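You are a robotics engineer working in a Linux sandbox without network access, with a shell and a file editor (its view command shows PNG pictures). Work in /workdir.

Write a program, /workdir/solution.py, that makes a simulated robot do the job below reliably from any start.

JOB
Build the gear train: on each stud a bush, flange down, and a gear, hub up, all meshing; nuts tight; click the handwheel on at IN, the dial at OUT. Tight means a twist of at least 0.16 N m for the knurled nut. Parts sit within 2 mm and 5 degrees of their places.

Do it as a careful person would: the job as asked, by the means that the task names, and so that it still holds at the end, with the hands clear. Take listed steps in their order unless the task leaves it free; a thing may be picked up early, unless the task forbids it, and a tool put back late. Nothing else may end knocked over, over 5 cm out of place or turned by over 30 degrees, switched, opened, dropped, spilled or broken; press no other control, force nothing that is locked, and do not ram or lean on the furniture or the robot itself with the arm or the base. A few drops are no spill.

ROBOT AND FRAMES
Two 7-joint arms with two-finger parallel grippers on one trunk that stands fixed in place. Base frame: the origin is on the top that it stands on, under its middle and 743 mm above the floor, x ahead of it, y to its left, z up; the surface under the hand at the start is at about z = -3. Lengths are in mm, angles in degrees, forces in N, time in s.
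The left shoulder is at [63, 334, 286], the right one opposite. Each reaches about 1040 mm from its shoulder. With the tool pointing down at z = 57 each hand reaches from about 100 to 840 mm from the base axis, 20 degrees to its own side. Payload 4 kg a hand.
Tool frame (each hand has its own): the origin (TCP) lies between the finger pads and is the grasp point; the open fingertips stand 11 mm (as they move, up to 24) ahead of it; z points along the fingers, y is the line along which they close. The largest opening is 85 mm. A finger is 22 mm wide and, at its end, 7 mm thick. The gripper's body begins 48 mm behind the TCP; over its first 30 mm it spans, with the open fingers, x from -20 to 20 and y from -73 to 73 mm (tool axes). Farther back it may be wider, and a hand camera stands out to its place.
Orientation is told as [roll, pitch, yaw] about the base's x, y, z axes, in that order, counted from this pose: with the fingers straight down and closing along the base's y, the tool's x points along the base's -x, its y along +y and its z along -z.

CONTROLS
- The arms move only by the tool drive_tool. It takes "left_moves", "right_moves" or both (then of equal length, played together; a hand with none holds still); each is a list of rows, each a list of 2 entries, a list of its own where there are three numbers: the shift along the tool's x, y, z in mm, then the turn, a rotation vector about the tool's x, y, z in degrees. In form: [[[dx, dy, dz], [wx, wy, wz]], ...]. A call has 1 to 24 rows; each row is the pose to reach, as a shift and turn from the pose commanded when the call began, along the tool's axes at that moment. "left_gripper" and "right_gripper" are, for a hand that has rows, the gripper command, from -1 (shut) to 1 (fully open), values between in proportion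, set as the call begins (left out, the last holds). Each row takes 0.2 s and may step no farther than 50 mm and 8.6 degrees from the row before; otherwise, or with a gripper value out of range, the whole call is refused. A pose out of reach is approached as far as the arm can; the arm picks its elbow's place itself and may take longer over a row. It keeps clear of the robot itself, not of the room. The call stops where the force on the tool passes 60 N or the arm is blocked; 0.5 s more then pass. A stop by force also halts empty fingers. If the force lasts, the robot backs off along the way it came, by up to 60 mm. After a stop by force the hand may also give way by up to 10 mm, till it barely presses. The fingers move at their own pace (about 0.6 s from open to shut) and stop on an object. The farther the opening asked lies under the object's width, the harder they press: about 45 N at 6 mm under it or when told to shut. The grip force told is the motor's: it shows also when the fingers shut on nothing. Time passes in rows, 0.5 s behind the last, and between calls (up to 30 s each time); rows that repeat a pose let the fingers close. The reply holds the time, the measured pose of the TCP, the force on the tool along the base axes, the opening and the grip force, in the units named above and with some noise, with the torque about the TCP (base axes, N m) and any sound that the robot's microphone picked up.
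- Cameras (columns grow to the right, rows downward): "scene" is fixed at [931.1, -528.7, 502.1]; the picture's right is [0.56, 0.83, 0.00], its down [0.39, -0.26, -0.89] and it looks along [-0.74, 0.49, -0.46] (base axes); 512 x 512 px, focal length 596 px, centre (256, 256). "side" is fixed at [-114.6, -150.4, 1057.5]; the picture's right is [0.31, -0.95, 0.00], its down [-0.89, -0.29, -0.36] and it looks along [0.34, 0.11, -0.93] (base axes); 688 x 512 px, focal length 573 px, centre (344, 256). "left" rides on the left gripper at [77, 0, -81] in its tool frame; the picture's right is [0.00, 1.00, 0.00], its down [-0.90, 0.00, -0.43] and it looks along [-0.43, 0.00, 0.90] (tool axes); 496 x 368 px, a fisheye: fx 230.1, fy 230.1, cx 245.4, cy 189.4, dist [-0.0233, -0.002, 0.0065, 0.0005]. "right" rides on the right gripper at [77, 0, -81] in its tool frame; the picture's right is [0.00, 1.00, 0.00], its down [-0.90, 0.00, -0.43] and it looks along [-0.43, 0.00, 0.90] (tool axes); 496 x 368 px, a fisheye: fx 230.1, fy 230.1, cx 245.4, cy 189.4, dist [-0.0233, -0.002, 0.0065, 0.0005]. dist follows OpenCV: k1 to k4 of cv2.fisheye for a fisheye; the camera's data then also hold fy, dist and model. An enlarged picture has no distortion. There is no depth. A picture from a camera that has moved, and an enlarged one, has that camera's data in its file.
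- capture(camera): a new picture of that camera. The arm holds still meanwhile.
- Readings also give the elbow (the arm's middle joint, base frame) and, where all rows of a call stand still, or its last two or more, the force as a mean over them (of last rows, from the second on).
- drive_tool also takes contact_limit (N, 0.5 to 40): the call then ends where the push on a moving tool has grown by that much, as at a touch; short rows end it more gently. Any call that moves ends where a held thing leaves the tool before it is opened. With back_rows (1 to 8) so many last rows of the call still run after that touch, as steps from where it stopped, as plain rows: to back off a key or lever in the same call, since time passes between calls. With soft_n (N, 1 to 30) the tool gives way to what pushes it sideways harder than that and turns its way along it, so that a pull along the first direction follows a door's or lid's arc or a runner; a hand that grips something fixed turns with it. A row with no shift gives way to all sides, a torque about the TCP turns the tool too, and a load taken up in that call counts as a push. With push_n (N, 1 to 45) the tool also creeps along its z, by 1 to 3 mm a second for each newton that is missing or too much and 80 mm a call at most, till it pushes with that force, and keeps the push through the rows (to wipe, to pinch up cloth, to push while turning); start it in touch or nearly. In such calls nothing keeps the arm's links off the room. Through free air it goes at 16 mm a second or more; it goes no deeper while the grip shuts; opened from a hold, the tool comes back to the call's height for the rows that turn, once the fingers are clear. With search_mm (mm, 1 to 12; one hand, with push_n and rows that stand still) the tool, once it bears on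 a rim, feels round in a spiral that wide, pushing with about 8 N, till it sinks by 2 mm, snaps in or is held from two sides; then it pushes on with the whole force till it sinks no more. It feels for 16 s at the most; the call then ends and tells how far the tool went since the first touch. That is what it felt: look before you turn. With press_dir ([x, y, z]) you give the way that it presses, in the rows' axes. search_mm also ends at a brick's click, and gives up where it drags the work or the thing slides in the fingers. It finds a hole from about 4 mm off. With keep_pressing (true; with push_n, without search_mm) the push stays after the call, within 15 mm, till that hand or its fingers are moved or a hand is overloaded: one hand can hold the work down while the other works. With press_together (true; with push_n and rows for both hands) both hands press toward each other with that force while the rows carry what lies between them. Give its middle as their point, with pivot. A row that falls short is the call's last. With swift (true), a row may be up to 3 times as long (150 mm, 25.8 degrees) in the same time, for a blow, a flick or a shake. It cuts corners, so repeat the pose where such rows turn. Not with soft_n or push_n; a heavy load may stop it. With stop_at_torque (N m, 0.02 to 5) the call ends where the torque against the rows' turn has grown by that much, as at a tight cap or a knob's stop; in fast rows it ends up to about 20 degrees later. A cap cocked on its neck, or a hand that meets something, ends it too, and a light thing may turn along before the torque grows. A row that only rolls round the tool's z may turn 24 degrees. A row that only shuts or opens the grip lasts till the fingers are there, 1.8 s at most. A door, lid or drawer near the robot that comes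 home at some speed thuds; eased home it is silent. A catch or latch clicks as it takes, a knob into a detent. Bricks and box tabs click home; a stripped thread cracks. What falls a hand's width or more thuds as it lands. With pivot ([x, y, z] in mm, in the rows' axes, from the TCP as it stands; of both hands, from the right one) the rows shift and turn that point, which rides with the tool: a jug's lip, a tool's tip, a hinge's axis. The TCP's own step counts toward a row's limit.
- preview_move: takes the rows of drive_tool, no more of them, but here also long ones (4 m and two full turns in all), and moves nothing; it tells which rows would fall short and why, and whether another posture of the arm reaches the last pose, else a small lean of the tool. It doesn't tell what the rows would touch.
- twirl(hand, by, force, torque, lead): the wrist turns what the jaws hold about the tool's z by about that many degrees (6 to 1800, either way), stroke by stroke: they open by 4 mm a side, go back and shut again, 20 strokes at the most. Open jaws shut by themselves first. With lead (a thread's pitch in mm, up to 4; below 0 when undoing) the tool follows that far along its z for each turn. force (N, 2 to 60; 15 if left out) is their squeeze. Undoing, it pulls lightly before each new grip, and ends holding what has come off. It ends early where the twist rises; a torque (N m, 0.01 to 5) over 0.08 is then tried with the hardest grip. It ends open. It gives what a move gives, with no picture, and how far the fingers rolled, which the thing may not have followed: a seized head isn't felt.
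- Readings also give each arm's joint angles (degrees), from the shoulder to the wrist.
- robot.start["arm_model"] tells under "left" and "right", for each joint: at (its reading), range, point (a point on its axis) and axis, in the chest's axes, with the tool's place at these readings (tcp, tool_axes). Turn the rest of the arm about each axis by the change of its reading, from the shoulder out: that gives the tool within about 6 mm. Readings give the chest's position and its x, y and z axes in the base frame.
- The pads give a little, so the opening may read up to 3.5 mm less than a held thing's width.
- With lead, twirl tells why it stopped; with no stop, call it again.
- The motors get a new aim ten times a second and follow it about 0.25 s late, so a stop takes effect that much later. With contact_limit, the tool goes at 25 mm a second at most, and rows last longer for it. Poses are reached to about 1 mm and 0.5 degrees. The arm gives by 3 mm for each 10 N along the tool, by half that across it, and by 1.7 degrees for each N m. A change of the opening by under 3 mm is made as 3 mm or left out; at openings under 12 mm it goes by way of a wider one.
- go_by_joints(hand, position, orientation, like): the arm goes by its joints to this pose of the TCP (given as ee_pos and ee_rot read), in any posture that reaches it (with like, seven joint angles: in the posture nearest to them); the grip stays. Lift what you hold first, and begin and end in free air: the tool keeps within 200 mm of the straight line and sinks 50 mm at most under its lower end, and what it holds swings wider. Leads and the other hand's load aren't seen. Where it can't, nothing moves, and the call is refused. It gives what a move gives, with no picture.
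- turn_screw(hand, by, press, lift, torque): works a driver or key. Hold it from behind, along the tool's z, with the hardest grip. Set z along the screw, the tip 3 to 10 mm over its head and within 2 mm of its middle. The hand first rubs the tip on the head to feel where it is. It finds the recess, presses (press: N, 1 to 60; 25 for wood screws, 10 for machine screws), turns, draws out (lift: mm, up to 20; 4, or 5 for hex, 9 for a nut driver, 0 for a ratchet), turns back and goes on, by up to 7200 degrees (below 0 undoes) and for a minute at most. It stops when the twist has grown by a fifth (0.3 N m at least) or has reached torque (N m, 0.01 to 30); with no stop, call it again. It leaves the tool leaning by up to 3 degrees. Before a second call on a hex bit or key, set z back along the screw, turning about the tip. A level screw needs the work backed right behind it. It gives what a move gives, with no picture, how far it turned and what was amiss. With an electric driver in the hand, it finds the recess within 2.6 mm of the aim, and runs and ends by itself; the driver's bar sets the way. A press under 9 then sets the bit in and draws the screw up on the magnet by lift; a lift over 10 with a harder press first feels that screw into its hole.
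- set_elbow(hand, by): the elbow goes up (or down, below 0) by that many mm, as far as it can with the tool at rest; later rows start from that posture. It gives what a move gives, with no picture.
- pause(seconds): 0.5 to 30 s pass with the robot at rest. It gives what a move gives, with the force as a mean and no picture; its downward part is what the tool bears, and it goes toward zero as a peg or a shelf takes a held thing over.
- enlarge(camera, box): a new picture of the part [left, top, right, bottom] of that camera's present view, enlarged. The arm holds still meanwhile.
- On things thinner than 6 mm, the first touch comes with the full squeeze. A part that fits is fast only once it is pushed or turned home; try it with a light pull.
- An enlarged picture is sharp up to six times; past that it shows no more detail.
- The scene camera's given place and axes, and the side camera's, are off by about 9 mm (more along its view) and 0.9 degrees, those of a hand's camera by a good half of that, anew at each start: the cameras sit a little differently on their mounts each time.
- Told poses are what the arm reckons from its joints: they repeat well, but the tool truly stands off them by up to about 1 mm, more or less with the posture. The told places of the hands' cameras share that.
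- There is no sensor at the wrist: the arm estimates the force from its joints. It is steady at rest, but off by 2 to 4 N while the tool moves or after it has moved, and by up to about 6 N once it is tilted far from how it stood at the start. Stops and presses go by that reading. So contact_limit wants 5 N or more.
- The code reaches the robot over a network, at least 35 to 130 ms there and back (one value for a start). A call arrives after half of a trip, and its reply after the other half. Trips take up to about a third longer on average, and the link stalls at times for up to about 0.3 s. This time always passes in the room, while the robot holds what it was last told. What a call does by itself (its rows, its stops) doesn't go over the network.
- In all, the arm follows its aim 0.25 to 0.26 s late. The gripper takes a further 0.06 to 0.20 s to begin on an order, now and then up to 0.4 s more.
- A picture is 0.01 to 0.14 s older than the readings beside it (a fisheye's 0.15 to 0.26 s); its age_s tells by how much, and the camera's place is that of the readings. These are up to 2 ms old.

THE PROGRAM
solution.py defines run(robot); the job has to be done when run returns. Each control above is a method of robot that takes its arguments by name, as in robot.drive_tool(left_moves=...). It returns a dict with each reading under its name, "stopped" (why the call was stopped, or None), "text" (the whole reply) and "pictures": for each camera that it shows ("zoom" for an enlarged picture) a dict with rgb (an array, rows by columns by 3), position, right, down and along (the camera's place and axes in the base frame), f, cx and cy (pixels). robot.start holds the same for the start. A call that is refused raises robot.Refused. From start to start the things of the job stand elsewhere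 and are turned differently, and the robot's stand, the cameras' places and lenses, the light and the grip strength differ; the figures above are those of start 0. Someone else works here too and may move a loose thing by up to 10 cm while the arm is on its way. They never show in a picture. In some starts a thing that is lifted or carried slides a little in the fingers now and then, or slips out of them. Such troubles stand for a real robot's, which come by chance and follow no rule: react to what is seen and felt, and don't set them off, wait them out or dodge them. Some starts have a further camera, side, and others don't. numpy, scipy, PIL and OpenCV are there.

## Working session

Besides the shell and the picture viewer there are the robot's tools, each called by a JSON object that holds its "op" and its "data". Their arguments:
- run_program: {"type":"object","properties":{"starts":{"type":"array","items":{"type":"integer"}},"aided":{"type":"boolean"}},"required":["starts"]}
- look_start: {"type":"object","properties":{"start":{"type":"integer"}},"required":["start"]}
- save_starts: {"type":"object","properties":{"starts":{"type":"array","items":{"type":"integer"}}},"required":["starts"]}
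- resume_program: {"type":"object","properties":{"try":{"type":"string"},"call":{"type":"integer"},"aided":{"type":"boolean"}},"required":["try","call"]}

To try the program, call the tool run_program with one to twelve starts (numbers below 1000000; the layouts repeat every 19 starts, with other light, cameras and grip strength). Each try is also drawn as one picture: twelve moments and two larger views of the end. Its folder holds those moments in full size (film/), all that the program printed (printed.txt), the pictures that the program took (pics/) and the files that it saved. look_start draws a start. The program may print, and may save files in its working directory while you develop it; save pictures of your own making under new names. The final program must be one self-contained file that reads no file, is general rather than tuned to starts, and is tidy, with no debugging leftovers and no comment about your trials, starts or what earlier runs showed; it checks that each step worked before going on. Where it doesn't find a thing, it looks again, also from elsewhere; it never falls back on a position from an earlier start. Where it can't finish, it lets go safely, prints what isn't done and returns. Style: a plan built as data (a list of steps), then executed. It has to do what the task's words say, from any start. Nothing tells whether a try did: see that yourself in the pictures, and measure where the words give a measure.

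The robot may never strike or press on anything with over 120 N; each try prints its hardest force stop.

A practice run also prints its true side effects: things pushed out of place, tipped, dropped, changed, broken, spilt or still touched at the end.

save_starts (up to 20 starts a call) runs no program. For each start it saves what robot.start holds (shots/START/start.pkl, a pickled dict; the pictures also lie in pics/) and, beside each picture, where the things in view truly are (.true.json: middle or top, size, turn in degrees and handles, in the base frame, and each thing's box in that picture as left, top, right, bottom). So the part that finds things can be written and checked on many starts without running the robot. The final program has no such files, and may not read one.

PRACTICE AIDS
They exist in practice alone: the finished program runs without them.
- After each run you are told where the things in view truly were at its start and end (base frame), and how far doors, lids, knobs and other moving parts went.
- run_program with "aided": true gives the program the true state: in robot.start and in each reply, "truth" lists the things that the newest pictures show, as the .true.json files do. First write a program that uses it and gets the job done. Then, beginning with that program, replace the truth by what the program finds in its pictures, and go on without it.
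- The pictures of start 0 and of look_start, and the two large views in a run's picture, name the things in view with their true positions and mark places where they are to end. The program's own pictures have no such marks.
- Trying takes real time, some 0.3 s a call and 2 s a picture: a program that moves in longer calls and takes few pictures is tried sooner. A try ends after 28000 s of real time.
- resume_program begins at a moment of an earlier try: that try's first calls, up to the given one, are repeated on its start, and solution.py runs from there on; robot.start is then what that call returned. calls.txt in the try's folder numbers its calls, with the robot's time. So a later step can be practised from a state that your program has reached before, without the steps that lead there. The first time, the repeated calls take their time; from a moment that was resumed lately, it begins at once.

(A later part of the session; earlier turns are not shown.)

```bash
cd /workdir && cat src/a_head.py src/a2_parts.py src/b_arm.py src/c_room.py
```

```text
"""Builds the gear train: bushes, gears, knurled nuts, handwheel and dial.

The steps are listed in PLAN, at the end of this file. The robot finds the board, measures the studs
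with each hand's camera and chooses the gears by the studs' spacing. It then fetches one part after
another, feels it onto its stud, drives it home and looks at it. A step that did not work is tried
again; a part that has moved or fallen is looked for and stood up.

Lengths are in mm, angles in degrees, places in the base frame unless told otherwise.
"""
import contextlib
import itertools
from dataclasses import dataclass, field, replace
from operator import itemgetter

import cv2
import numpy as np
from scipy import ndimage
from scipy.optimize import least_squares
from scipy.spatial.transform import Rotation

UP = np.array([0.0, 0.0, 1.0])
POINTING_DOWN = np.diag([-1.0, 1.0, -1.0])


class Trouble(Exception):
    """A step did not work out this time."""


class Hopeless(Trouble):
    """Another attempt would not help."""


class Dropped(Trouble):
    """The held part has left the fingers."""

    def __init__(self, part):
        super().__init__(f"the {part.shape.name} is not in the fingers any more")
        self.part = part


# ---------------------------------------------------------------- geometry

def unit(v):
    return v / (np.linalg.norm(v, axis=-1, keepdims=True) + 1e-12)


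def turn(vector):
    return Rotation.from_rotvec(vector, degrees=True).as_matrix()


def turn_vector(matrix):
    return Rotation.from_matrix(matrix).as_rotvec(degrees=True)


def righting(axis):
    """The least turn that makes an axis point up."""
    hinge = np.cross(axis, UP)
    return turn(unit(hinge + [1e-7, 0, 0]) * np.degrees(np.arctan2(np.linalg.norm(hinge), axis[2])))


def apply(matrices, vectors):
    return (matrices @ np.asarray(vectors, float)[..., None])[..., 0]


def tool_axes(yaw, lean=0.0):
    """Tool axes for a yaw, and a lean about the closing line that lifts the camera's side."""
    yaw, lean = np.broadcast_arrays(np.asarray(yaw, float), np.asarray(lean, float))
    return turn(yaw[..., None] * UP) @ turn(lean[..., None] * [0, 1, 0]) @ POINTING_DOWN


def heading(angle):
    angle = np.radians(angle)
    return np.stack([np.cos(angle), np.sin(angle), np.zeros_like(angle)], -1)


def bearing(v):
    return np.degrees(np.arctan2(v[..., 1], v[..., 0]))


def apart(a, b):
    """Distance as seen from above."""
    return np.linalg.norm(np.asarray(a)[..., :2] - np.asarray(b)[..., :2], axis=-1)


def combinations(*choices):
    """Every combination of the choices, as one flat array for each of them."""
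    return [grid.ravel() for grid in np.meshgrid(*choices, indexing="ij")]


# ---------------------------------------------------------------- the kit

@dataclass(frozen=True)
class Shape:
    """A round part, measured along its axis from its foot. Levels are heights over the plate."""
    name: str
    height: float
    rings: tuple                # (radius, height) of the circular edges that show from above
    drums: tuple                # (radius, from, to) of its smooth cylinders; the first is the one to grip
    tiers: tuple = ()           # (radius, from, to) of all its cylinders, roughly
    bores: tuple = ()           # (radius, height) of the circles on its flat faces
    tints: tuple = ((-0.08, 0.14), (-0.06, 0.26))   # ranges of red over green and of green over blue
    grip_height: float = 0.0    # the fingertips stay this far above the foot
    caught: float = 0.0         # with its foot under this level, it has passed the rim it goes over
    home: float = 0.0           # the level of its foot in the finished train
    teeth: int = 0

    @property
    def width(self):
        return 2 * self.drums[0][0]

    @property
    def radius(self):
        return max(self.tiers + self.drums)[0]

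    @property
    def middle(self):
        return self.tiers[-1][2] / 2

    def depth(self, upness):
        """How far it reaches under its foot, given the upward part of its axis."""
        slant = np.sqrt(max(1 - upness ** 2, 0))
        return max(radius * slant - end * upness for radius, *ends in self.tiers for end in ends)

    def all_round(self):
        """A rougher model that holds from every side."""
        rims = tuple((radius, end) for radius, *ends in self.tiers for end in ends)
        return replace(self, rings=self.bores + rims, drums=self.tiers)


# With teeth of module 2, a gear's pitch radius equals their number. All have the same hub.
GEARS = [Shape(f"{name} gear", 21, rings=((7.45, 20.4), (12.1, 19.8), (11.2, 21)), drums=((12.1, 9, 19.8),),
               tiers=((teeth + 2, 0, 9), (12.1, 9, 21)),
               bores=((7.45, 0), (7.45, 21), (teeth - 2.8, 0), (teeth - 2.8, 9)),
               tints=((-0.03, 0.33), (0.25, 1)), grip_height=10.5, caught=22, home=2.8, teeth=teeth)
         for name, teeth in zip(("smallest", "small", "medium", "large", "largest"), range(16, 33, 4))]
BUSH = Shape("bush", 24.5, rings=((4.3, 24), (6.2, 24.5), (7, 23.2), (10.4, 2.8)),
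             drums=((7, 3, 23.2), (10.4, 0, 2.8)), tiers=((10.4, 0, 2.8), (7, 2.8, 24.3)),
             bores=((4.3, 0), (4.3, 24.3)), tints=((0.18, 0.6), (0.19, 0.65)),
             grip_height=8, caught=18, home=0)
NUT = Shape("nut", 16, rings=((4.4, 15.7), (11.1, 16), (11.5, 0.8)), drums=((11.5, 0.8, 15),),
            tiers=((9.6, 0, 3.3), (11.4, 3.3, 16)), bores=((4.4, 0), (4.4, 16)),
            grip_height=4, caught=34, home=24.5)
HANDWHEEL = Shape("handwheel", 43, rings=((24.9, 17.8), (23, 19.8), (24.9, 10.5)),
                  drums=((24.9, 10.5, 17.8), (15, 0, 10.5)), tiers=((15, 0, 10), (24.6, 10, 19.5)),
                  bores=((12.3, 0),), tints=((0.27, 0.7), (0, 0.3)), grip_height=5, caught=21.5, home=18.2)
DIAL = Shape("dial", 20, rings=((20.2, 20), (22, 18.6), (22, 8.5)), drums=((22, 8.5, 18.6), (15, 0, 8.5)),
             tiers=((15, 0, 8.5), (22, 8.5, 19.5)), bores=((12.3, 0), (20.2, 20)),
             grip_height=5, caught=21.5, home=18.2)
KIT = [BUSH] * 5 + GEARS + [NUT] * 3 + [HANDWHEEL, DIAL]
KNOB, KNOB_CIRCLE = Shape("knob", 43, rings=((2.5, 43), (5, 40)), drums=((5, 28, 40),)), 19
THINNEST = 9        # fingers that shut farther than this hold no part
WHEEL_FACE = 20     # height of the flat top of the handwheel and of the dial
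THREAD_PITCH = 1.25
TIGHT, NUT_TORQUE = 0.16, 0.25      # N m: the least that a nut has to bear, and what it is spun down to

PLATE_HALF, PLINTH_HALF, PLATE_HEIGHT = np.array([130, 55]), np.array([144, 69]), 24.0
LABELS = [((-90, -43), (16, 10)), ((0, -47), (41, 6)), ((91, -43), (22, 10))]
PLAIN_STUD = Shape("stud", 24, rings=((2.9, 24), (4, 22.4)), drums=((4, 18, 22.4),))
THREADED_STUD = Shape("stud", 36.6, rings=((3.1, 36.6), (4, 34.9)), drums=((4, 28, 34.9),))
STUDS = [PLAIN_STUD] + [THREADED_STUD] * 3 + [PLAIN_STUD]    # from IN to OUT
BENCH_HALF = np.array([636, 395])


# ---------------------------------------------------------------- arm model

# Spheres that cover a stretched arm: joints before it, sideways, height over the shoulder, radius.
ARM_SPHERES = np.array([
    (0, 0, -250, 56), (0, 0, -200, 56), (0, 0, -150, 54), (0, 0, -100, 54), (1, -14, -50, 56),
    (1, -22, 0, 56), (2, 34, 0, 56), (2, 42, 65, 52), (2, 28, 130, 54), (2, 12, 185, 54),
    (3, 12, 240, 54), (3, 28, 295, 54), (3, 42, 355, 52), (3, 34, 421, 56), (4, -24, 421, 56),
    (4, -32, 480, 48), (4, -20, 535, 46), (4, -4, 585, 44), (5, 0, 635, 44), (5, 16, 685, 44),
    (5, 24, 735, 46), (6, -26, 735, 46), (6, -18, 785, 44), (6, 0, 830, 44)], float)
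COLUMN = 6      # so many of them stand over the arm's foot
UPPER_ARM = 9   # from this one on they can meet the room
FOREARM = 17    # from this one on they can meet that column
DROOP = 80      # with its elbow lower than this, the arm may prefer a posture of its own
# Spheres that cover the gripper's body and the cameras, in the tool frame.
HAND_SPHERES = np.array([
    (0, 0, -175, 46), (0, 0, -140, 45), (0, 0, -108, 43), (0, -18, -68, 24), (0, 18, -68, 24),
    (52, -26, -160, 27), (52, 26, -160, 27), (84, 0, -96, 27), (-40, 0, -115, 24)], float)


def fingertip(opening):
    """How far the fingertips stand ahead of the TCP."""
    return float(np.interp(opening, [0, 15, 30, 45, 60, 72, 85],
                           [24.3, 24.0, 23.0, 21.2, 18.3, 15.2, 11.0]))


def finger_spheres(opening):
    tip, y = fingertip(opening), opening / 2
    one = np.array([
        (-7, y + 3.5, tip - 4, 5), (7, y + 3.5, tip - 4, 5), (0, y + 3.5, tip - 20, 11.5),
        (0, y + 10, tip - 42, 16), (0, 30 + 0.55 * y, tip - 64, 20), (0, 46, -80, 22)])
    return np.vstack([one, one * [1, -1, 1, 1]])


class Arm:
    """Kinematics of one arm, for whole batches of postures at a time."""

    def __init__(self, name, model, chest):
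        self.name = name
        self.low, self.high = np.array(model["range"]).T
        points = np.vstack([model["point"], model["tcp"]]) + chest
        axes = unit(np.vstack([model["axis"], model["tool_axes"]]))
        for j, angle in enumerate(model["at"]):
            back = turn(-angle * axes[j])
            points[j + 1:] = (points[j + 1:] - points[j]) @ back.T + points[j]
            axes[j + 1:] = axes[j + 1:] @ back.T
        self.points, self.tcp = points[:7], points[7]
        self.axes, self.hand = axes[:7], Rotation.from_matrix(axes[7:].T).as_matrix()
        self.shoulder = np.r_[points[0, :2], points[1, 2]]
        self.lengths = np.diff(points[[1, 3, 5, 7], 2])
        side = np.sign(self.shoulder[1])
        self.body = self.shoulder + ARM_SPHERES[:, :3] * [0, side, 1]

    def links(self, q):
        """Turn and shift of the foot and each link, away from the stretched arm."""
        q = np.atleast_2d(q)
        turns, shifts = [np.tile(np.eye(3), (len(q), 1, 1))], [np.zeros((len(q), 3))]
        for j in range(7):
            step = turn(q[:, j, None] * self.axes[j])
            shifts.append(shifts[-1] + apply(turns[-1], self.points[j] - step @ self.points[j]))
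            turns.append(turns[-1] @ step)
        return np.stack(turns, 1), np.stack(shifts, 1)

    def tool(self, q):
        turns, shifts = self.links(q)
        return turns[:, 7] @ self.tcp + shifts[:, 7], turns[:, 7] @ self.hand

    def spheres(self, q, opening, load=None):
        """Centres and radii of the spheres that cover the arm and, if given, its load."""
        turns, shifts = self.links(q)
        link = ARM_SPHERES[:, 0].astype(int)
        hand = np.vstack([HAND_SPHERES, finger_spheres(opening)] + ([] if load is None else [load]))
        stretched = hand[:, :3] @ self.hand.T + self.tcp
        centres = [apply(turns[:, link], self.body) + shifts[:, link],
                   stretched @ turns[:, 7].transpose(0, 2, 1) + shifts[:, 7:]]
        return np.concatenate(centres, 1), np.r_[ARM_SPHERES[:, 3], hand[:, 3]]

    def slack(self, q):
        """How far the nearest joint is from its stop."""
        return np.minimum(q - self.low, self.high - q).min(-1)

    def droop(self, q):
        """How far the elbow hangs under the highest place that it could take."""
        turns, shifts = self.links(q)
        elbow, wrist = (turns[:, j] @ self.points[j] + shifts[:, j] - self.shoulder for j in (3, 5))
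        along = unit(wrist)
        out = elbow - along * np.sum(elbow * along, 1, keepdims=True)
        return np.linalg.norm(out, axis=1) * np.linalg.norm(along[:, :2], axis=1) - out[:, 2]

    def follow(self, q, places, axes, rounds=5):
        """The postures next to q that give these tool poses, and which of them do."""
        q = np.array(q, float, ndmin=2)
        for _ in range(rounds):
            turns, shifts = self.links(q)
            tcp = turns[:, 7] @ self.tcp + shifts[:, 7]
            twist = turn_vector(axes @ (turns[:, 7] @ self.hand).transpose(0, 2, 1))
            miss = np.hstack([places - tcp, 300 * np.radians(twist)])
            spin = apply(turns[:, :7], self.axes)
            lever = tcp[:, None] - apply(turns[:, :7], self.points) - shifts[:, :7]
            rates = np.concatenate([np.cross(spin, lever), 300 * spin], 2)
            normal = rates.transpose(0, 2, 1) @ rates + 30 * np.eye(6)
            q += np.clip(np.degrees(rates @ np.linalg.solve(normal, miss[..., None]))[..., 0], -25, 25)
        return q, (np.linalg.norm(miss, axis=1) < 1) & (self.slack(q) > 2)

    def postures(self, places, axes, swivels=(0, -25, 25, -50, 50, -75, 75)):
        """All kinds of postures for a batch of tool poses, and the pose that each one serves."""
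        upper, fore, hand = self.lengths
        reach = places - hand * axes[:, :, 2] - self.shoulder
        span = np.linalg.norm(reach, axis=1)
        index, swivel = combinations(np.flatnonzero((span > 240) & (span < upper + fore - 3)),
                                     np.radians(swivels))
        if not len(index):
            return np.zeros((0, 7)), index
        reach, span = reach[index], span[index, None]
        along = reach / span
        level = unit(np.cross(along, UP))
        out = np.cos(swivel)[:, None] * np.cross(level, along) + np.sin(swivel)[:, None] * level
        cosine = (upper ** 2 + span ** 2 - fore ** 2) / (2 * upper * span)
        first = cosine * along + np.sqrt(1 - cosine ** 2) * out
        second = unit(reach - upper * first)
        hinge = unit(np.cross(first, second))
        bend = np.degrees(np.arccos(np.sum(first * second, 1, keepdims=True)))
        forearm = np.stack([np.cross(hinge, second), hinge, second], 1)
        shoulders = self.ball_joint(np.stack([np.cross(hinge, first), hinge, first], 2))
        wrists = self.ball_joint(forearm @ axes[index] @ self.hand.T)
        q = np.vstack([np.hstack([s, bend, w]) for s in shoulders for w in wrists])
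        q, index = q * np.sign(self.axes.sum(1)), np.tile(index, 4)
        keep = self.slack(q) > 0
        if not keep.any():
            return q[keep], index[keep]
        q, good = self.follow(q[keep], places[index[keep]], axes[index[keep]], 4)
        return q[good], index[keep][good]

    @staticmethod
    def ball_joint(m):
        """Both sets of z, y, z angles that make up these turns."""
        a = np.arctan2(m[:, 1, 2], m[:, 0, 2])
        rest = np.cos(a)[:, None] * m[:, 1] - np.sin(a)[:, None] * m[:, 0]
        one = np.degrees([a, np.arccos(np.clip(m[:, 2, 2], -1, 1)), np.arctan2(rest[:, 0], rest[:, 1])]).T
        return one, (one * [1, -1, 1] + [0, 180, 0]) % 360 - 180


# ---------------------------------------------------------------- obstacles and paths

@dataclass
class Solid:
    """A box whose edges along its third axis are rounded; fully rounded, it is a cylinder."""
    centre: tuple
    half: tuple
    rounding: float = 0.0
    axes: np.ndarray = field(default_factory=lambda: np.eye(3))

    def distance(self, points):
        over = np.abs((points - self.centre) @ self.axes) - self.half
        flat = self.corner(over[..., 0] + self.rounding, over[..., 1] + self.rounding)
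        return self.corner(flat - self.rounding, over[..., 2])

    @staticmethod
    def corner(a, b):
        return np.hypot(np.maximum(a, 0), np.maximum(b, 0)) + np.minimum(np.maximum(a, b), 0)


# The robot's mast (foot, neck, plate, boss, pole, head) and the plates under its arms.
TRUNK = [Solid((0, 0, 20), (53, 53, 30), 53), Solid((0, 0, 65), (40, 40, 22), 40),
         Solid((-18, 0, 98), (97, 34, 16), 12), Solid((-76, 0, 104), (39, 39, 22), 39),
         Solid((-78, 0, 420), (20, 20, 325), 20, turn([0, -14.2, 0])),
         Solid((-135, 0, 790), (70, 75, 100), 20),
         Solid((60, 330, -3), (52, 52, 6)), Solid((60, -330, -3), (52, 52, 6))]
MAST_SPHERES = np.array([(0, 0, 20, 60), (0, 0, 65, 45), (-135, 0, 790, 110)]
                        + [(x, 0, 100, 40) for x in (-78, -40, 0, 30, 55)]
                        + [(-0.253 * z, 0, 112 + z, 22) for z in range(0, 620, 20)])


def sphere_gaps(centres, radii, others, other_radii):
    """For each posture of a batch, the least gap between two sets of spheres."""
    squares = (np.sum(centres ** 2, -1)[..., None] + np.sum(others ** 2, -1)[..., None, :]
               - 2 * centres @ np.swapaxes(others, -1, -2))
    return (np.sqrt(np.maximum(squares, 0)) - radii[:, None] - other_radii).min((-2, -1))


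def between(a, b, step=2.5):
    return np.linspace(a, b, int(np.abs(b - a).max() / step) + 2)


def find_path(arm, start, goal, margins, rng, hints=()):
    """Joint waypoints from start to goal along which each margin(postures) stays wide enough, or None.
    Two trees grow toward each other, by way of the hinted postures and then at random; the longer
    that takes, the less room is wanted."""
    ends, wanted = np.array([start, goal]), 25
    at_ends, droop = [margin(ends) for margin in margins], max(DROOP, arm.droop(ends).max() + 5)

    def free(q):
        away = np.linalg.norm(q[:, None] - ends, axis=-1)
        clear = [margin(q) > np.minimum((there - 2 + 0.25 * away).min(1), wanted)
                 for margin, there in zip(margins, at_ends)]
        return np.all(clear, 0) & (arm.droop(q) < droop)

    def grow(tree, aim):
        nodes, parents = tree
        near = int(np.argmin(np.linalg.norm(np.array(nodes) - aim, axis=1)))
        steps = between(nodes[near], aim)[1:]
        clear = free(steps)
        count = len(steps) if clear.all() else int(np.argmin(clear) * 0.8)
        if count:
            nodes.append(steps[count - 1])
            parents.append(near)
        return count > 0, clear.all()

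    def branch(tree):
        chain = [len(tree[0]) - 1]
        while chain[-1]:
            chain.append(tree[1][chain[-1]])
        return [tree[0][i] for i in chain]

    if free(between(start, goal)).all():
        return [start, goal]
    trees = ([start], [0]), ([goal], [0])
    hints = sorted(hints, key=lambda q: np.linalg.norm(q - ends, axis=1).sum())[:250]
    for attempt in range(700):
        wanted = max(25 - attempt / 30, 12)
        own, other = trees[attempt % 2], trees[1 - attempt % 2]
        aim = start + rng.random(7) * (goal - start) + rng.normal(0, min(12 + attempt / 3, 80), 7)
        aim[[1, 3]] *= min(2 * rng.random(), 1)     # drawn up, the arm is most free to turn
        if attempt // 2 < len(hints):
            aim = hints[attempt // 2]
        elif rng.random() < 0.5:
            aim = np.where(rng.random(7) < 0.5, aim, rng.choice(own[0]))
        if grow(own, np.clip(aim, arm.low + 5, arm.high - 5))[0] and grow(other, own[0][-1])[1]:
            break
    else:
        return None
    path = branch(trees[0])[::-1] + branch(trees[1])[1:]
    for _ in range(60):
        i, j = np.sort(rng.integers(0, len(path) - 1, 2))
        a, b = (path[k] + rng.random() * (path[k + 1] - path[k]) for k in (i, j))
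        if i < j and free(between(a, b)).all():
            path = path[:i + 1] + [a, b] + path[j + 1:]
    short = [0]
    while short[-1] < len(path) - 1:
        short.append(next(j for j in range(len(path) - 1, short[-1], -1)
                          if j == short[-1] + 1 or free(between(path[short[-1]], path[j])).all()))
    return [path[i] for i in short]


def gentle_legs(arm, a, b):
    """Splits a joint move till the tool neither swings wide nor sinks on any leg."""
    places = arm.tool(np.linspace(a, b, 15))[0]
    swing = np.linalg.norm(places - np.linspace(places[0], places[-1], 15), axis=1).max()
    if swing < 170 and places[:, 2].min() > places[[0, -1], 2].min() - 35:
        return [b]
    return gentle_legs(arm, a, (a + b) / 2) + gentle_legs(arm, (a + b) / 2, b)
```

```bash
cd /workdir && cat src/g_cell.py
```

```text
# ---------------------------------------------------------------- the robot in its room

@dataclass(eq=False)
class Part:
    shape: Shape
    foot: np.ndarray
    axis: np.ndarray = field(default_factory=UP.copy)
    mark: np.ndarray = field(default_factory=lambda: np.zeros(3))   # toward a tooth or the knob
    stud: int = None                                                # where it is fitted

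    def carried(self, place, axes):
        return Part(self.shape, place + axes @ self.foot, axes @ self.axis, axes @ self.mark)

    def upright(self):
        return self.axis[2] > 0.99

    def middle(self):
        return self.foot + self.axis * self.shape.middle

    def bottom(self):
        return self.foot[2] - self.shape.depth(self.axis[2])

    def solids(self):
        shape = self.shape
        if not self.upright():
            size = np.hypot(shape.radius, shape.height / 2)
            return [Solid(self.middle(), (size,) * 3, size)]
        tiers = [(shape.width / 2, shape.height), (shape.radius, shape.drums[0][1])]
        return [Solid(self.foot + UP * top / 2, (r, r, top / 2), r) for r, top in tiers]


@dataclass
class Way:
    """A way in for one hand: tool poses and postures, from free air to the work."""
    cost: float
    hand: "Hand"
    opening: float
    places: np.ndarray
    axes: np.ndarray
    postures: np.ndarray


class Hand:
    """One arm with its gripper and camera."""

    def __init__(self, name, robot, readings):
        self.name, self.robot, self.readings = name, robot, readings
        self.arm = Arm(name, readings["arm_model"][name], readings["chest position"])
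        self.aim = self.pose()
        self.lens = View(readings["pictures"][name])
        self.eye = self.aim[1].T @ (self.lens.place - self.aim[0]), self.aim[1].T @ self.lens.axes
        self.mount = np.zeros(6)
        self.studs = None       # their feet, as this arm reckons places
        self.load = None        # the held part, in the tool frame
        self.way_out = []       # places that lead back to free air
        self.settled = True

    def reading(self, what):
        return np.array(self.readings[f"{self.name}_{what}"], float)

    def joints(self):
        return self.reading("joint angles")

    def width(self):
        return float(self.reading("width"))

    def pose(self):
        axes = Rotation.from_euler("xyz", self.reading("ee_rot"), degrees=True).as_matrix()
        return self.reading("ee_pos"), axes @ POINTING_DOWN

    def held(self):
        return self.load.carried(*self.pose())

    def hold(self, part):
        place, axes = self.pose()
        self.load = part.carried(-place @ axes, axes.T)

    def level(self):
        """How high the held part's foot is above the plate."""
        return self.held().foot[2] - self.studs[0, 2]

    def spheres(self, q=None, opening=None):
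        load = self.load and [np.r_[self.load.middle(), self.load.shape.radius + 2]]
        return self.arm.spheres(self.joints() if q is None else q, opening or self.width(), load)

    def act(self, control, **arguments):
        """Runs a control that moves the arm and notes where it has ended."""
        reply = getattr(self.robot, control)(**arguments)
        self.readings.update(reply)
        self.aim, self.settled = self.pose(), False
        if self.load and ("left the tool" in str(reply["stopped"]) or self.width() < THINNEST):
            part, self.load = self.held(), None
            self.grip(part.shape.width + 12)
            raise Dropped(part)
        return reply

    def swing(self, q):
        """Goes by the joints, and tells whether they have ended about as asked."""
        (place,), (axes,) = self.arm.tool(q)
        angles = Rotation.from_matrix(axes @ POINTING_DOWN).as_euler("xyz", degrees=True)
        reply = self.act("go_by_joints", hand=self.name, position=place.tolist(),
                         orientation=angles.tolist(), like=q.tolist())
        if reply["stopped"]:
            raise Trouble(reply["stopped"])
        self.aim = place, axes
        return np.abs(self.joints() - q).max() < 20

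    def rows(self, place, axes, step):
        shift, twist = (place - self.aim[0]) @ self.aim[1], turn_vector(self.aim[1].T @ axes)
        count = min(int(max(np.linalg.norm(shift) / step, np.linalg.norm(twist) / 7)) + 1, 24)
        return [[(shift * k / count).tolist(), (twist * k / count).tolist()] for k in range(1, count + 1)]

    def glide(self, place, axes=None, step=25, opening=None, **manner):
        """Moves the tool in a straight line."""
        start, axes = self.aim[0], self.aim[1] if axes is None else axes
        manner[f"{self.name}_moves"] = self.rows(place, axes, step)
        if opening is not None:
            manner[f"{self.name}_gripper"] = float(np.clip(opening / 42.5 - 1, -1, 1))
        reply = self.act("drive_tool", **manner)
        if not reply["stopped"] and "push_n" not in manner:
            self.aim = place, axes
        elif "on the row's line" in str(reply["stopped"]):
            line = unit(place - start)
            self.aim = start + line * (line @ (self.aim[0] - start)), axes
        return reply

    def can_glide(self, places, axes):
        rows = [self.rows(place, turned, np.inf)[-1] for place, turned in zip(places, axes)]
        return "fall short" not in self.robot.preview_move(**{f"{self.name}_moves": rows})["text"]

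    def grip(self, opening):
        return self.glide(self.aim[0], opening=opening)

    def withdraw(self):
        while self.way_out:
            self.glide(self.way_out.pop(0))

    def settle(self):
        if not self.settled:
            self.readings.update(self.robot.pause(seconds=0.5))
            self.settled = True

    def outlook(self, place, axes):
        """The camera as it stands with the tool at this pose."""
        self.lens.told = place + axes @ self.eye[0], axes @ self.eye[1]
        return self.lens.remount(self.mount)

    def look(self):
        self.settle()
        return View(self.robot.capture(camera=self.name)["pictures"][self.name], self.mount)

    def close_up(self, place, reach):
        """An enlarged picture of what lies within the reach of a place."""
        self.settle()
        lens = self.outlook(*self.pose())
        if not lens.shows(place):
            raise Trouble("the place to look at is out of the camera's view")
        half = int(np.clip(reach * lens.f[0] / np.linalg.norm(place - lens.place), 36, 180))
        u, v = np.clip(lens.pixels(place), half, lens.size - half).astype(int).tolist()
        reply = self.robot.enlarge(camera=self.name, box=[u - half, v - half, u + half, v + half])
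        return View(reply["pictures"]["zoom"], self.mount)


class Cell:
    """What is known of the bench and the things on it, and safe travel among them."""

    CRUISE = 85     # on their travels the arms stay this far above the bench, plus a margin

    def __init__(self, robot):
        self.robot = robot
        readings = dict(robot.start)
        self.hands = [Hand(name, robot, readings) for name in ("left", "right")]
        self.middle, self.yaw = None, None      # of the bench top, where the board is fixed
        self.parts = []
        self.clutter = []                       # unknown things that were felt
        self.lost = None                        # a part that went missing, as last seen
        self.train = None                       # the gear for each stud
        self.attempt = 0                        # at the present step
        self.rng = np.random.default_rng(0)

    def whim(self, count):
        """Chance costs, so that another attempt goes about it in another way."""
        return self.rng.uniform(0, 25 * self.attempt, count)

    def fitted(self, shape, stud):
        return next((part for part in self.parts if part.shape is shape and part.stud == stud), None)

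    def lose(self, part, why):
        """Gives up a part's known place, so that it is looked for; returns the trouble to raise."""
        self.parts, self.lost = [other for other in self.parts if other is not part], part
        return Trouble(f"the {part.shape.name} {why}")

    def expect_below(self, part):
        """Notes where a part that has left the fingers is to be looked for first."""
        spans = apart(self.hands[0].studs, part.foot)
        if spans.min() < 5 and part.foot[2] < self.middle[2] + PLATE_HEIGHT + 55:
            self.parts.append(Part(part.shape, part.foot, stud=int(spans.argmin())))
        else:
            self.lost = part

    def other(self, hand):
        return self.hands[hand is self.hands[0]]

    def on_bench(self, points):
        """Places in the bench's frame: x from IN to OUT, y toward the wall behind it."""
        return (points - self.middle) @ turn(self.yaw * UP)

    def bench_solid(self, centre, half):
        axes = turn(self.yaw * UP)
        return Solid(self.middle + axes @ centre, half, 0, axes)

    def board(self):
        return self.bench_solid([0, 0, 0], np.r_[PLINTH_HALF, PLATE_HEIGHT])

    def gaps(self, hand, q, opening=None, things=None, alone=False):
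        """The least gap to anything for each posture. Given the things on the bench to keep clear
        of, the hand may go low; if alone, the other arm is taken to make way."""
        centres, radii = hand.spheres(q, opening)
        others, other_radii = self.other(hand).spheres()
        if alone:
            others, other_radii = others[:, :COLUMN], other_radii[:COLUMN]
            others[..., :2] = others[0, 0, :2]
        wrist = len(ARM_SPHERES) - 1
        gaps = [sphere_gaps(centres[:, FOREARM:], radii[FOREARM:], centres[:, :COLUMN], radii[:COLUMN]),
                sphere_gaps(centres[:, wrist:], radii[wrist:], centres[:, COLUMN:14], radii[COLUMN:14])]
        gaps.append(sphere_gaps(centres[:, COLUMN:], radii[COLUMN:], others, other_radii))
        centres, radii = centres[:, UPPER_ARM:], radii[UPPER_ARM:]
        local = self.on_bench(centres)
        room = [BENCH_HALF[1] + 30 - local[..., 1], BENCH_HALF[0] + 110 + local[..., 0],
                self.bench_solid([1250, 0, 0], (500, 600, 250)).distance(centres)]
        room += [solid.distance(centres) for solid in TRUNK]
        gaps.append((np.min(room, 0) - radii).min(1))
        heights = local[..., 2] - radii
        if things is None:
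            return np.min(gaps + [heights.min(1) - self.CRUISE], 0)
        low = slice(wrist - UPPER_ARM, -1 if hand.load else None)
        gaps += [heights[:, :low.start].min(1) - 45, (heights + 50 * (radii < 15))[:, low].min(1)]
        gaps += [2 * (solid.distance(centres[:, low]) - radii[low]).min(1) for solid in things]
        return np.min(gaps, 0)

    def things_near(self, places, skip=()):
        parts = [part for part in self.parts if part not in skip and apart(part.foot, places).min() < 260]
        return [self.board()] + [solid for part in parts for solid in part.solids()]

    def ways(self, hand, places, axes, costs, opening=None, things=None):
        """The clear ones among candidate rows of tool poses, each in its best postures."""
        axes = np.broadcast_to(axes if axes.ndim == 4 else axes[:, None], places.shape + (3,))
        q, index = hand.arm.postures(places[:, -1], axes[:, -1])
        if not len(q):
            return []
        postures, gaps = np.zeros((len(q), 0, 7)), np.full(len(q), 60.0)
        for k in reversed(range(places.shape[1])):
            q, good = hand.arm.follow(q, places[index, k], axes[index, k])
            gaps = np.minimum(gaps, self.gaps(hand, q, opening, things if k else None, alone=True))
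            keep = good & (gaps > 2)
            if not keep.any():
                return []
            q, index, gaps = q[keep], index[keep], gaps[keep]
            postures = np.concatenate([q[:, None], postures[keep]], 1)
        costs = (np.broadcast_to(costs, len(places))[index] + 900 / (gaps + 3)
                 + 300 / hand.arm.slack(postures).min(1) + 15 * (hand.arm.droop(q) / DROOP) ** 3
                 + np.linalg.norm(q - hand.joints(), axis=1) / 10)
        return [Way(costs[i], hand, opening, places[index[i]], axes[index[i]], postures[i])
                for i in np.argsort(costs)[:60]]

    def hidden(self, view, points, hand=None, q=None, margin=0.0):
        """Which points the robot hides from a camera, with one arm in posture q if given."""
        bodies = [each.spheres(q if each is hand else None) for each in self.hands]
        centres = np.vstack([body[0][0] for body in bodies] + [MAST_SPHERES[:, :3]]) - view.place
        radii = np.concatenate([body[1] for body in bodies] + [MAST_SPHERES[:, 3]])
        ranges = np.linalg.norm(centres, axis=1)
        ahead = ranges > radii + margin + 8
        along = unit(points - view.place) @ centres[ahead].T
        reach = np.linalg.norm(points - view.place, axis=-1, keepdims=True)
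        nearest = np.clip(along, 0, reach)
        misses = ranges[ahead] ** 2 - 2 * nearest * along + nearest ** 2
        return (misses < (radii + margin)[ahead] ** 2).any(-1)

    def route(self, hand, goal):
        """A path to a posture, or None. A load is kept low over the bench and well inside its edges,
        unless the step has failed several times and there is no such path."""
        def gaps(q):
            return self.gaps(hand, q)

        def over_bench(q):
            return np.min(np.r_[BENCH_HALF - 80, 300] - np.abs(self.on_bench(hand.arm.tool(q)[0])), 1)

        if hand.load:
            sides, spans, heights, yaws = self.rng.uniform([0, 170, 150, 0], [360, 330, 230, 360], (900, 4)).T
            places = hand.arm.shoulder * [1, 1, 0] + np.c_[spans] * heading(sides) + np.c_[heights] * UP
            low = hand.arm.postures(places, turn(np.c_[yaws] * UP) @ hand.aim[1], (0, -25, 25))[0]
            low = np.vstack([low, goal])
            path = find_path(hand.arm, hand.joints(), goal, [gaps, over_bench], self.rng,
                             low[np.minimum(gaps(low), over_bench(low)) > 15])
            if path or self.attempt < 3:
                return path
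        return find_path(hand.arm, hand.joints(), goal, [gaps], self.rng)

    def travel(self, hand, goal):
        """Takes the arm to a posture, if there is a path. If the arm leaves it, a new one is sought."""
        with contextlib.suppress(self.robot.Refused):
            for _ in range(3):
                path = self.route(hand, goal)
                if path is None:
                    note("no path", hand.name, hand.joints(), goal)
                    break
                for q in (q for a, b in itertools.pairwise(path) for q in gentle_legs(hand.arm, a, b)):
                    if not hand.swing(q):
                        break
                if np.linalg.norm(hand.spheres()[0] - hand.spheres(goal)[0], axis=-1).max() < 45:
                    return True
        return False

    def make_room(self, hand, postures, wanted=70):
        """Parks the other arm if it stands too near these postures or the path to them."""
        idle = self.other(hand)
        path = between(hand.joints(), postures[0], 15)

        def room(q, postures):
            centres, radii = hand.spheres(postures)
            return sphere_gaps(*idle.spheres(q), np.vstack(centres), np.tile(radii, len(centres)))

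        if room(idle.joints(), postures) > wanted and room(idle.joints(), path) > wanted / 2:
            return
        q = np.column_stack(combinations(np.arange(-165, 166, 15), [-25, 0, 25, 50], [0], [45, 90, 120],
                                         [0], [0], [idle.joints()[6]])).astype(float)
        q[:, 5] = np.minimum(180 - q[:, 1] - q[:, 3], 110)
        q = q[self.gaps(idle, q) > 15]
        costs = (np.linalg.norm(q - idle.joints(), axis=1) / 5 + self.whim(len(q))
                 - np.interp(room(q, postures), [-100, 30, wanted, 250], [-2600, 0, 100, 200])
                 - np.minimum(room(q, path), 250) / 2
                 - np.minimum(apart(idle.arm.tool(q)[0], self.middle), 600) / 4)
        for _ in range(3):
            best = q[costs.argmin()]
            if self.travel(idle, best):
                return
            costs += 200 * (np.abs(q[:, 0] - best[0]) < 50)

    def enter(self, ways, what):
        """Travels to the start of the best way that the robot can follow, and returns it."""
        tried = []
        for way in sorted(ways, key=lambda way: way.cost):
            hand = way.hand
            if len(tried) == 8:
                break
            if any(old.hand is hand and np.abs(old.postures - way.postures).max() < 20 for old in tried):
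                continue
            tried.append(way)
            self.make_room(hand, way.postures)
            if self.gaps(hand, way.postures, things=[]).min() < 0 or not self.travel(hand, way.postures[0]):
                continue
            if len(way.places) == 1 or hand.can_glide(way.places[1:], way.axes[1:]):
                return way
        raise Trouble(f"no clear way to {what}")
```

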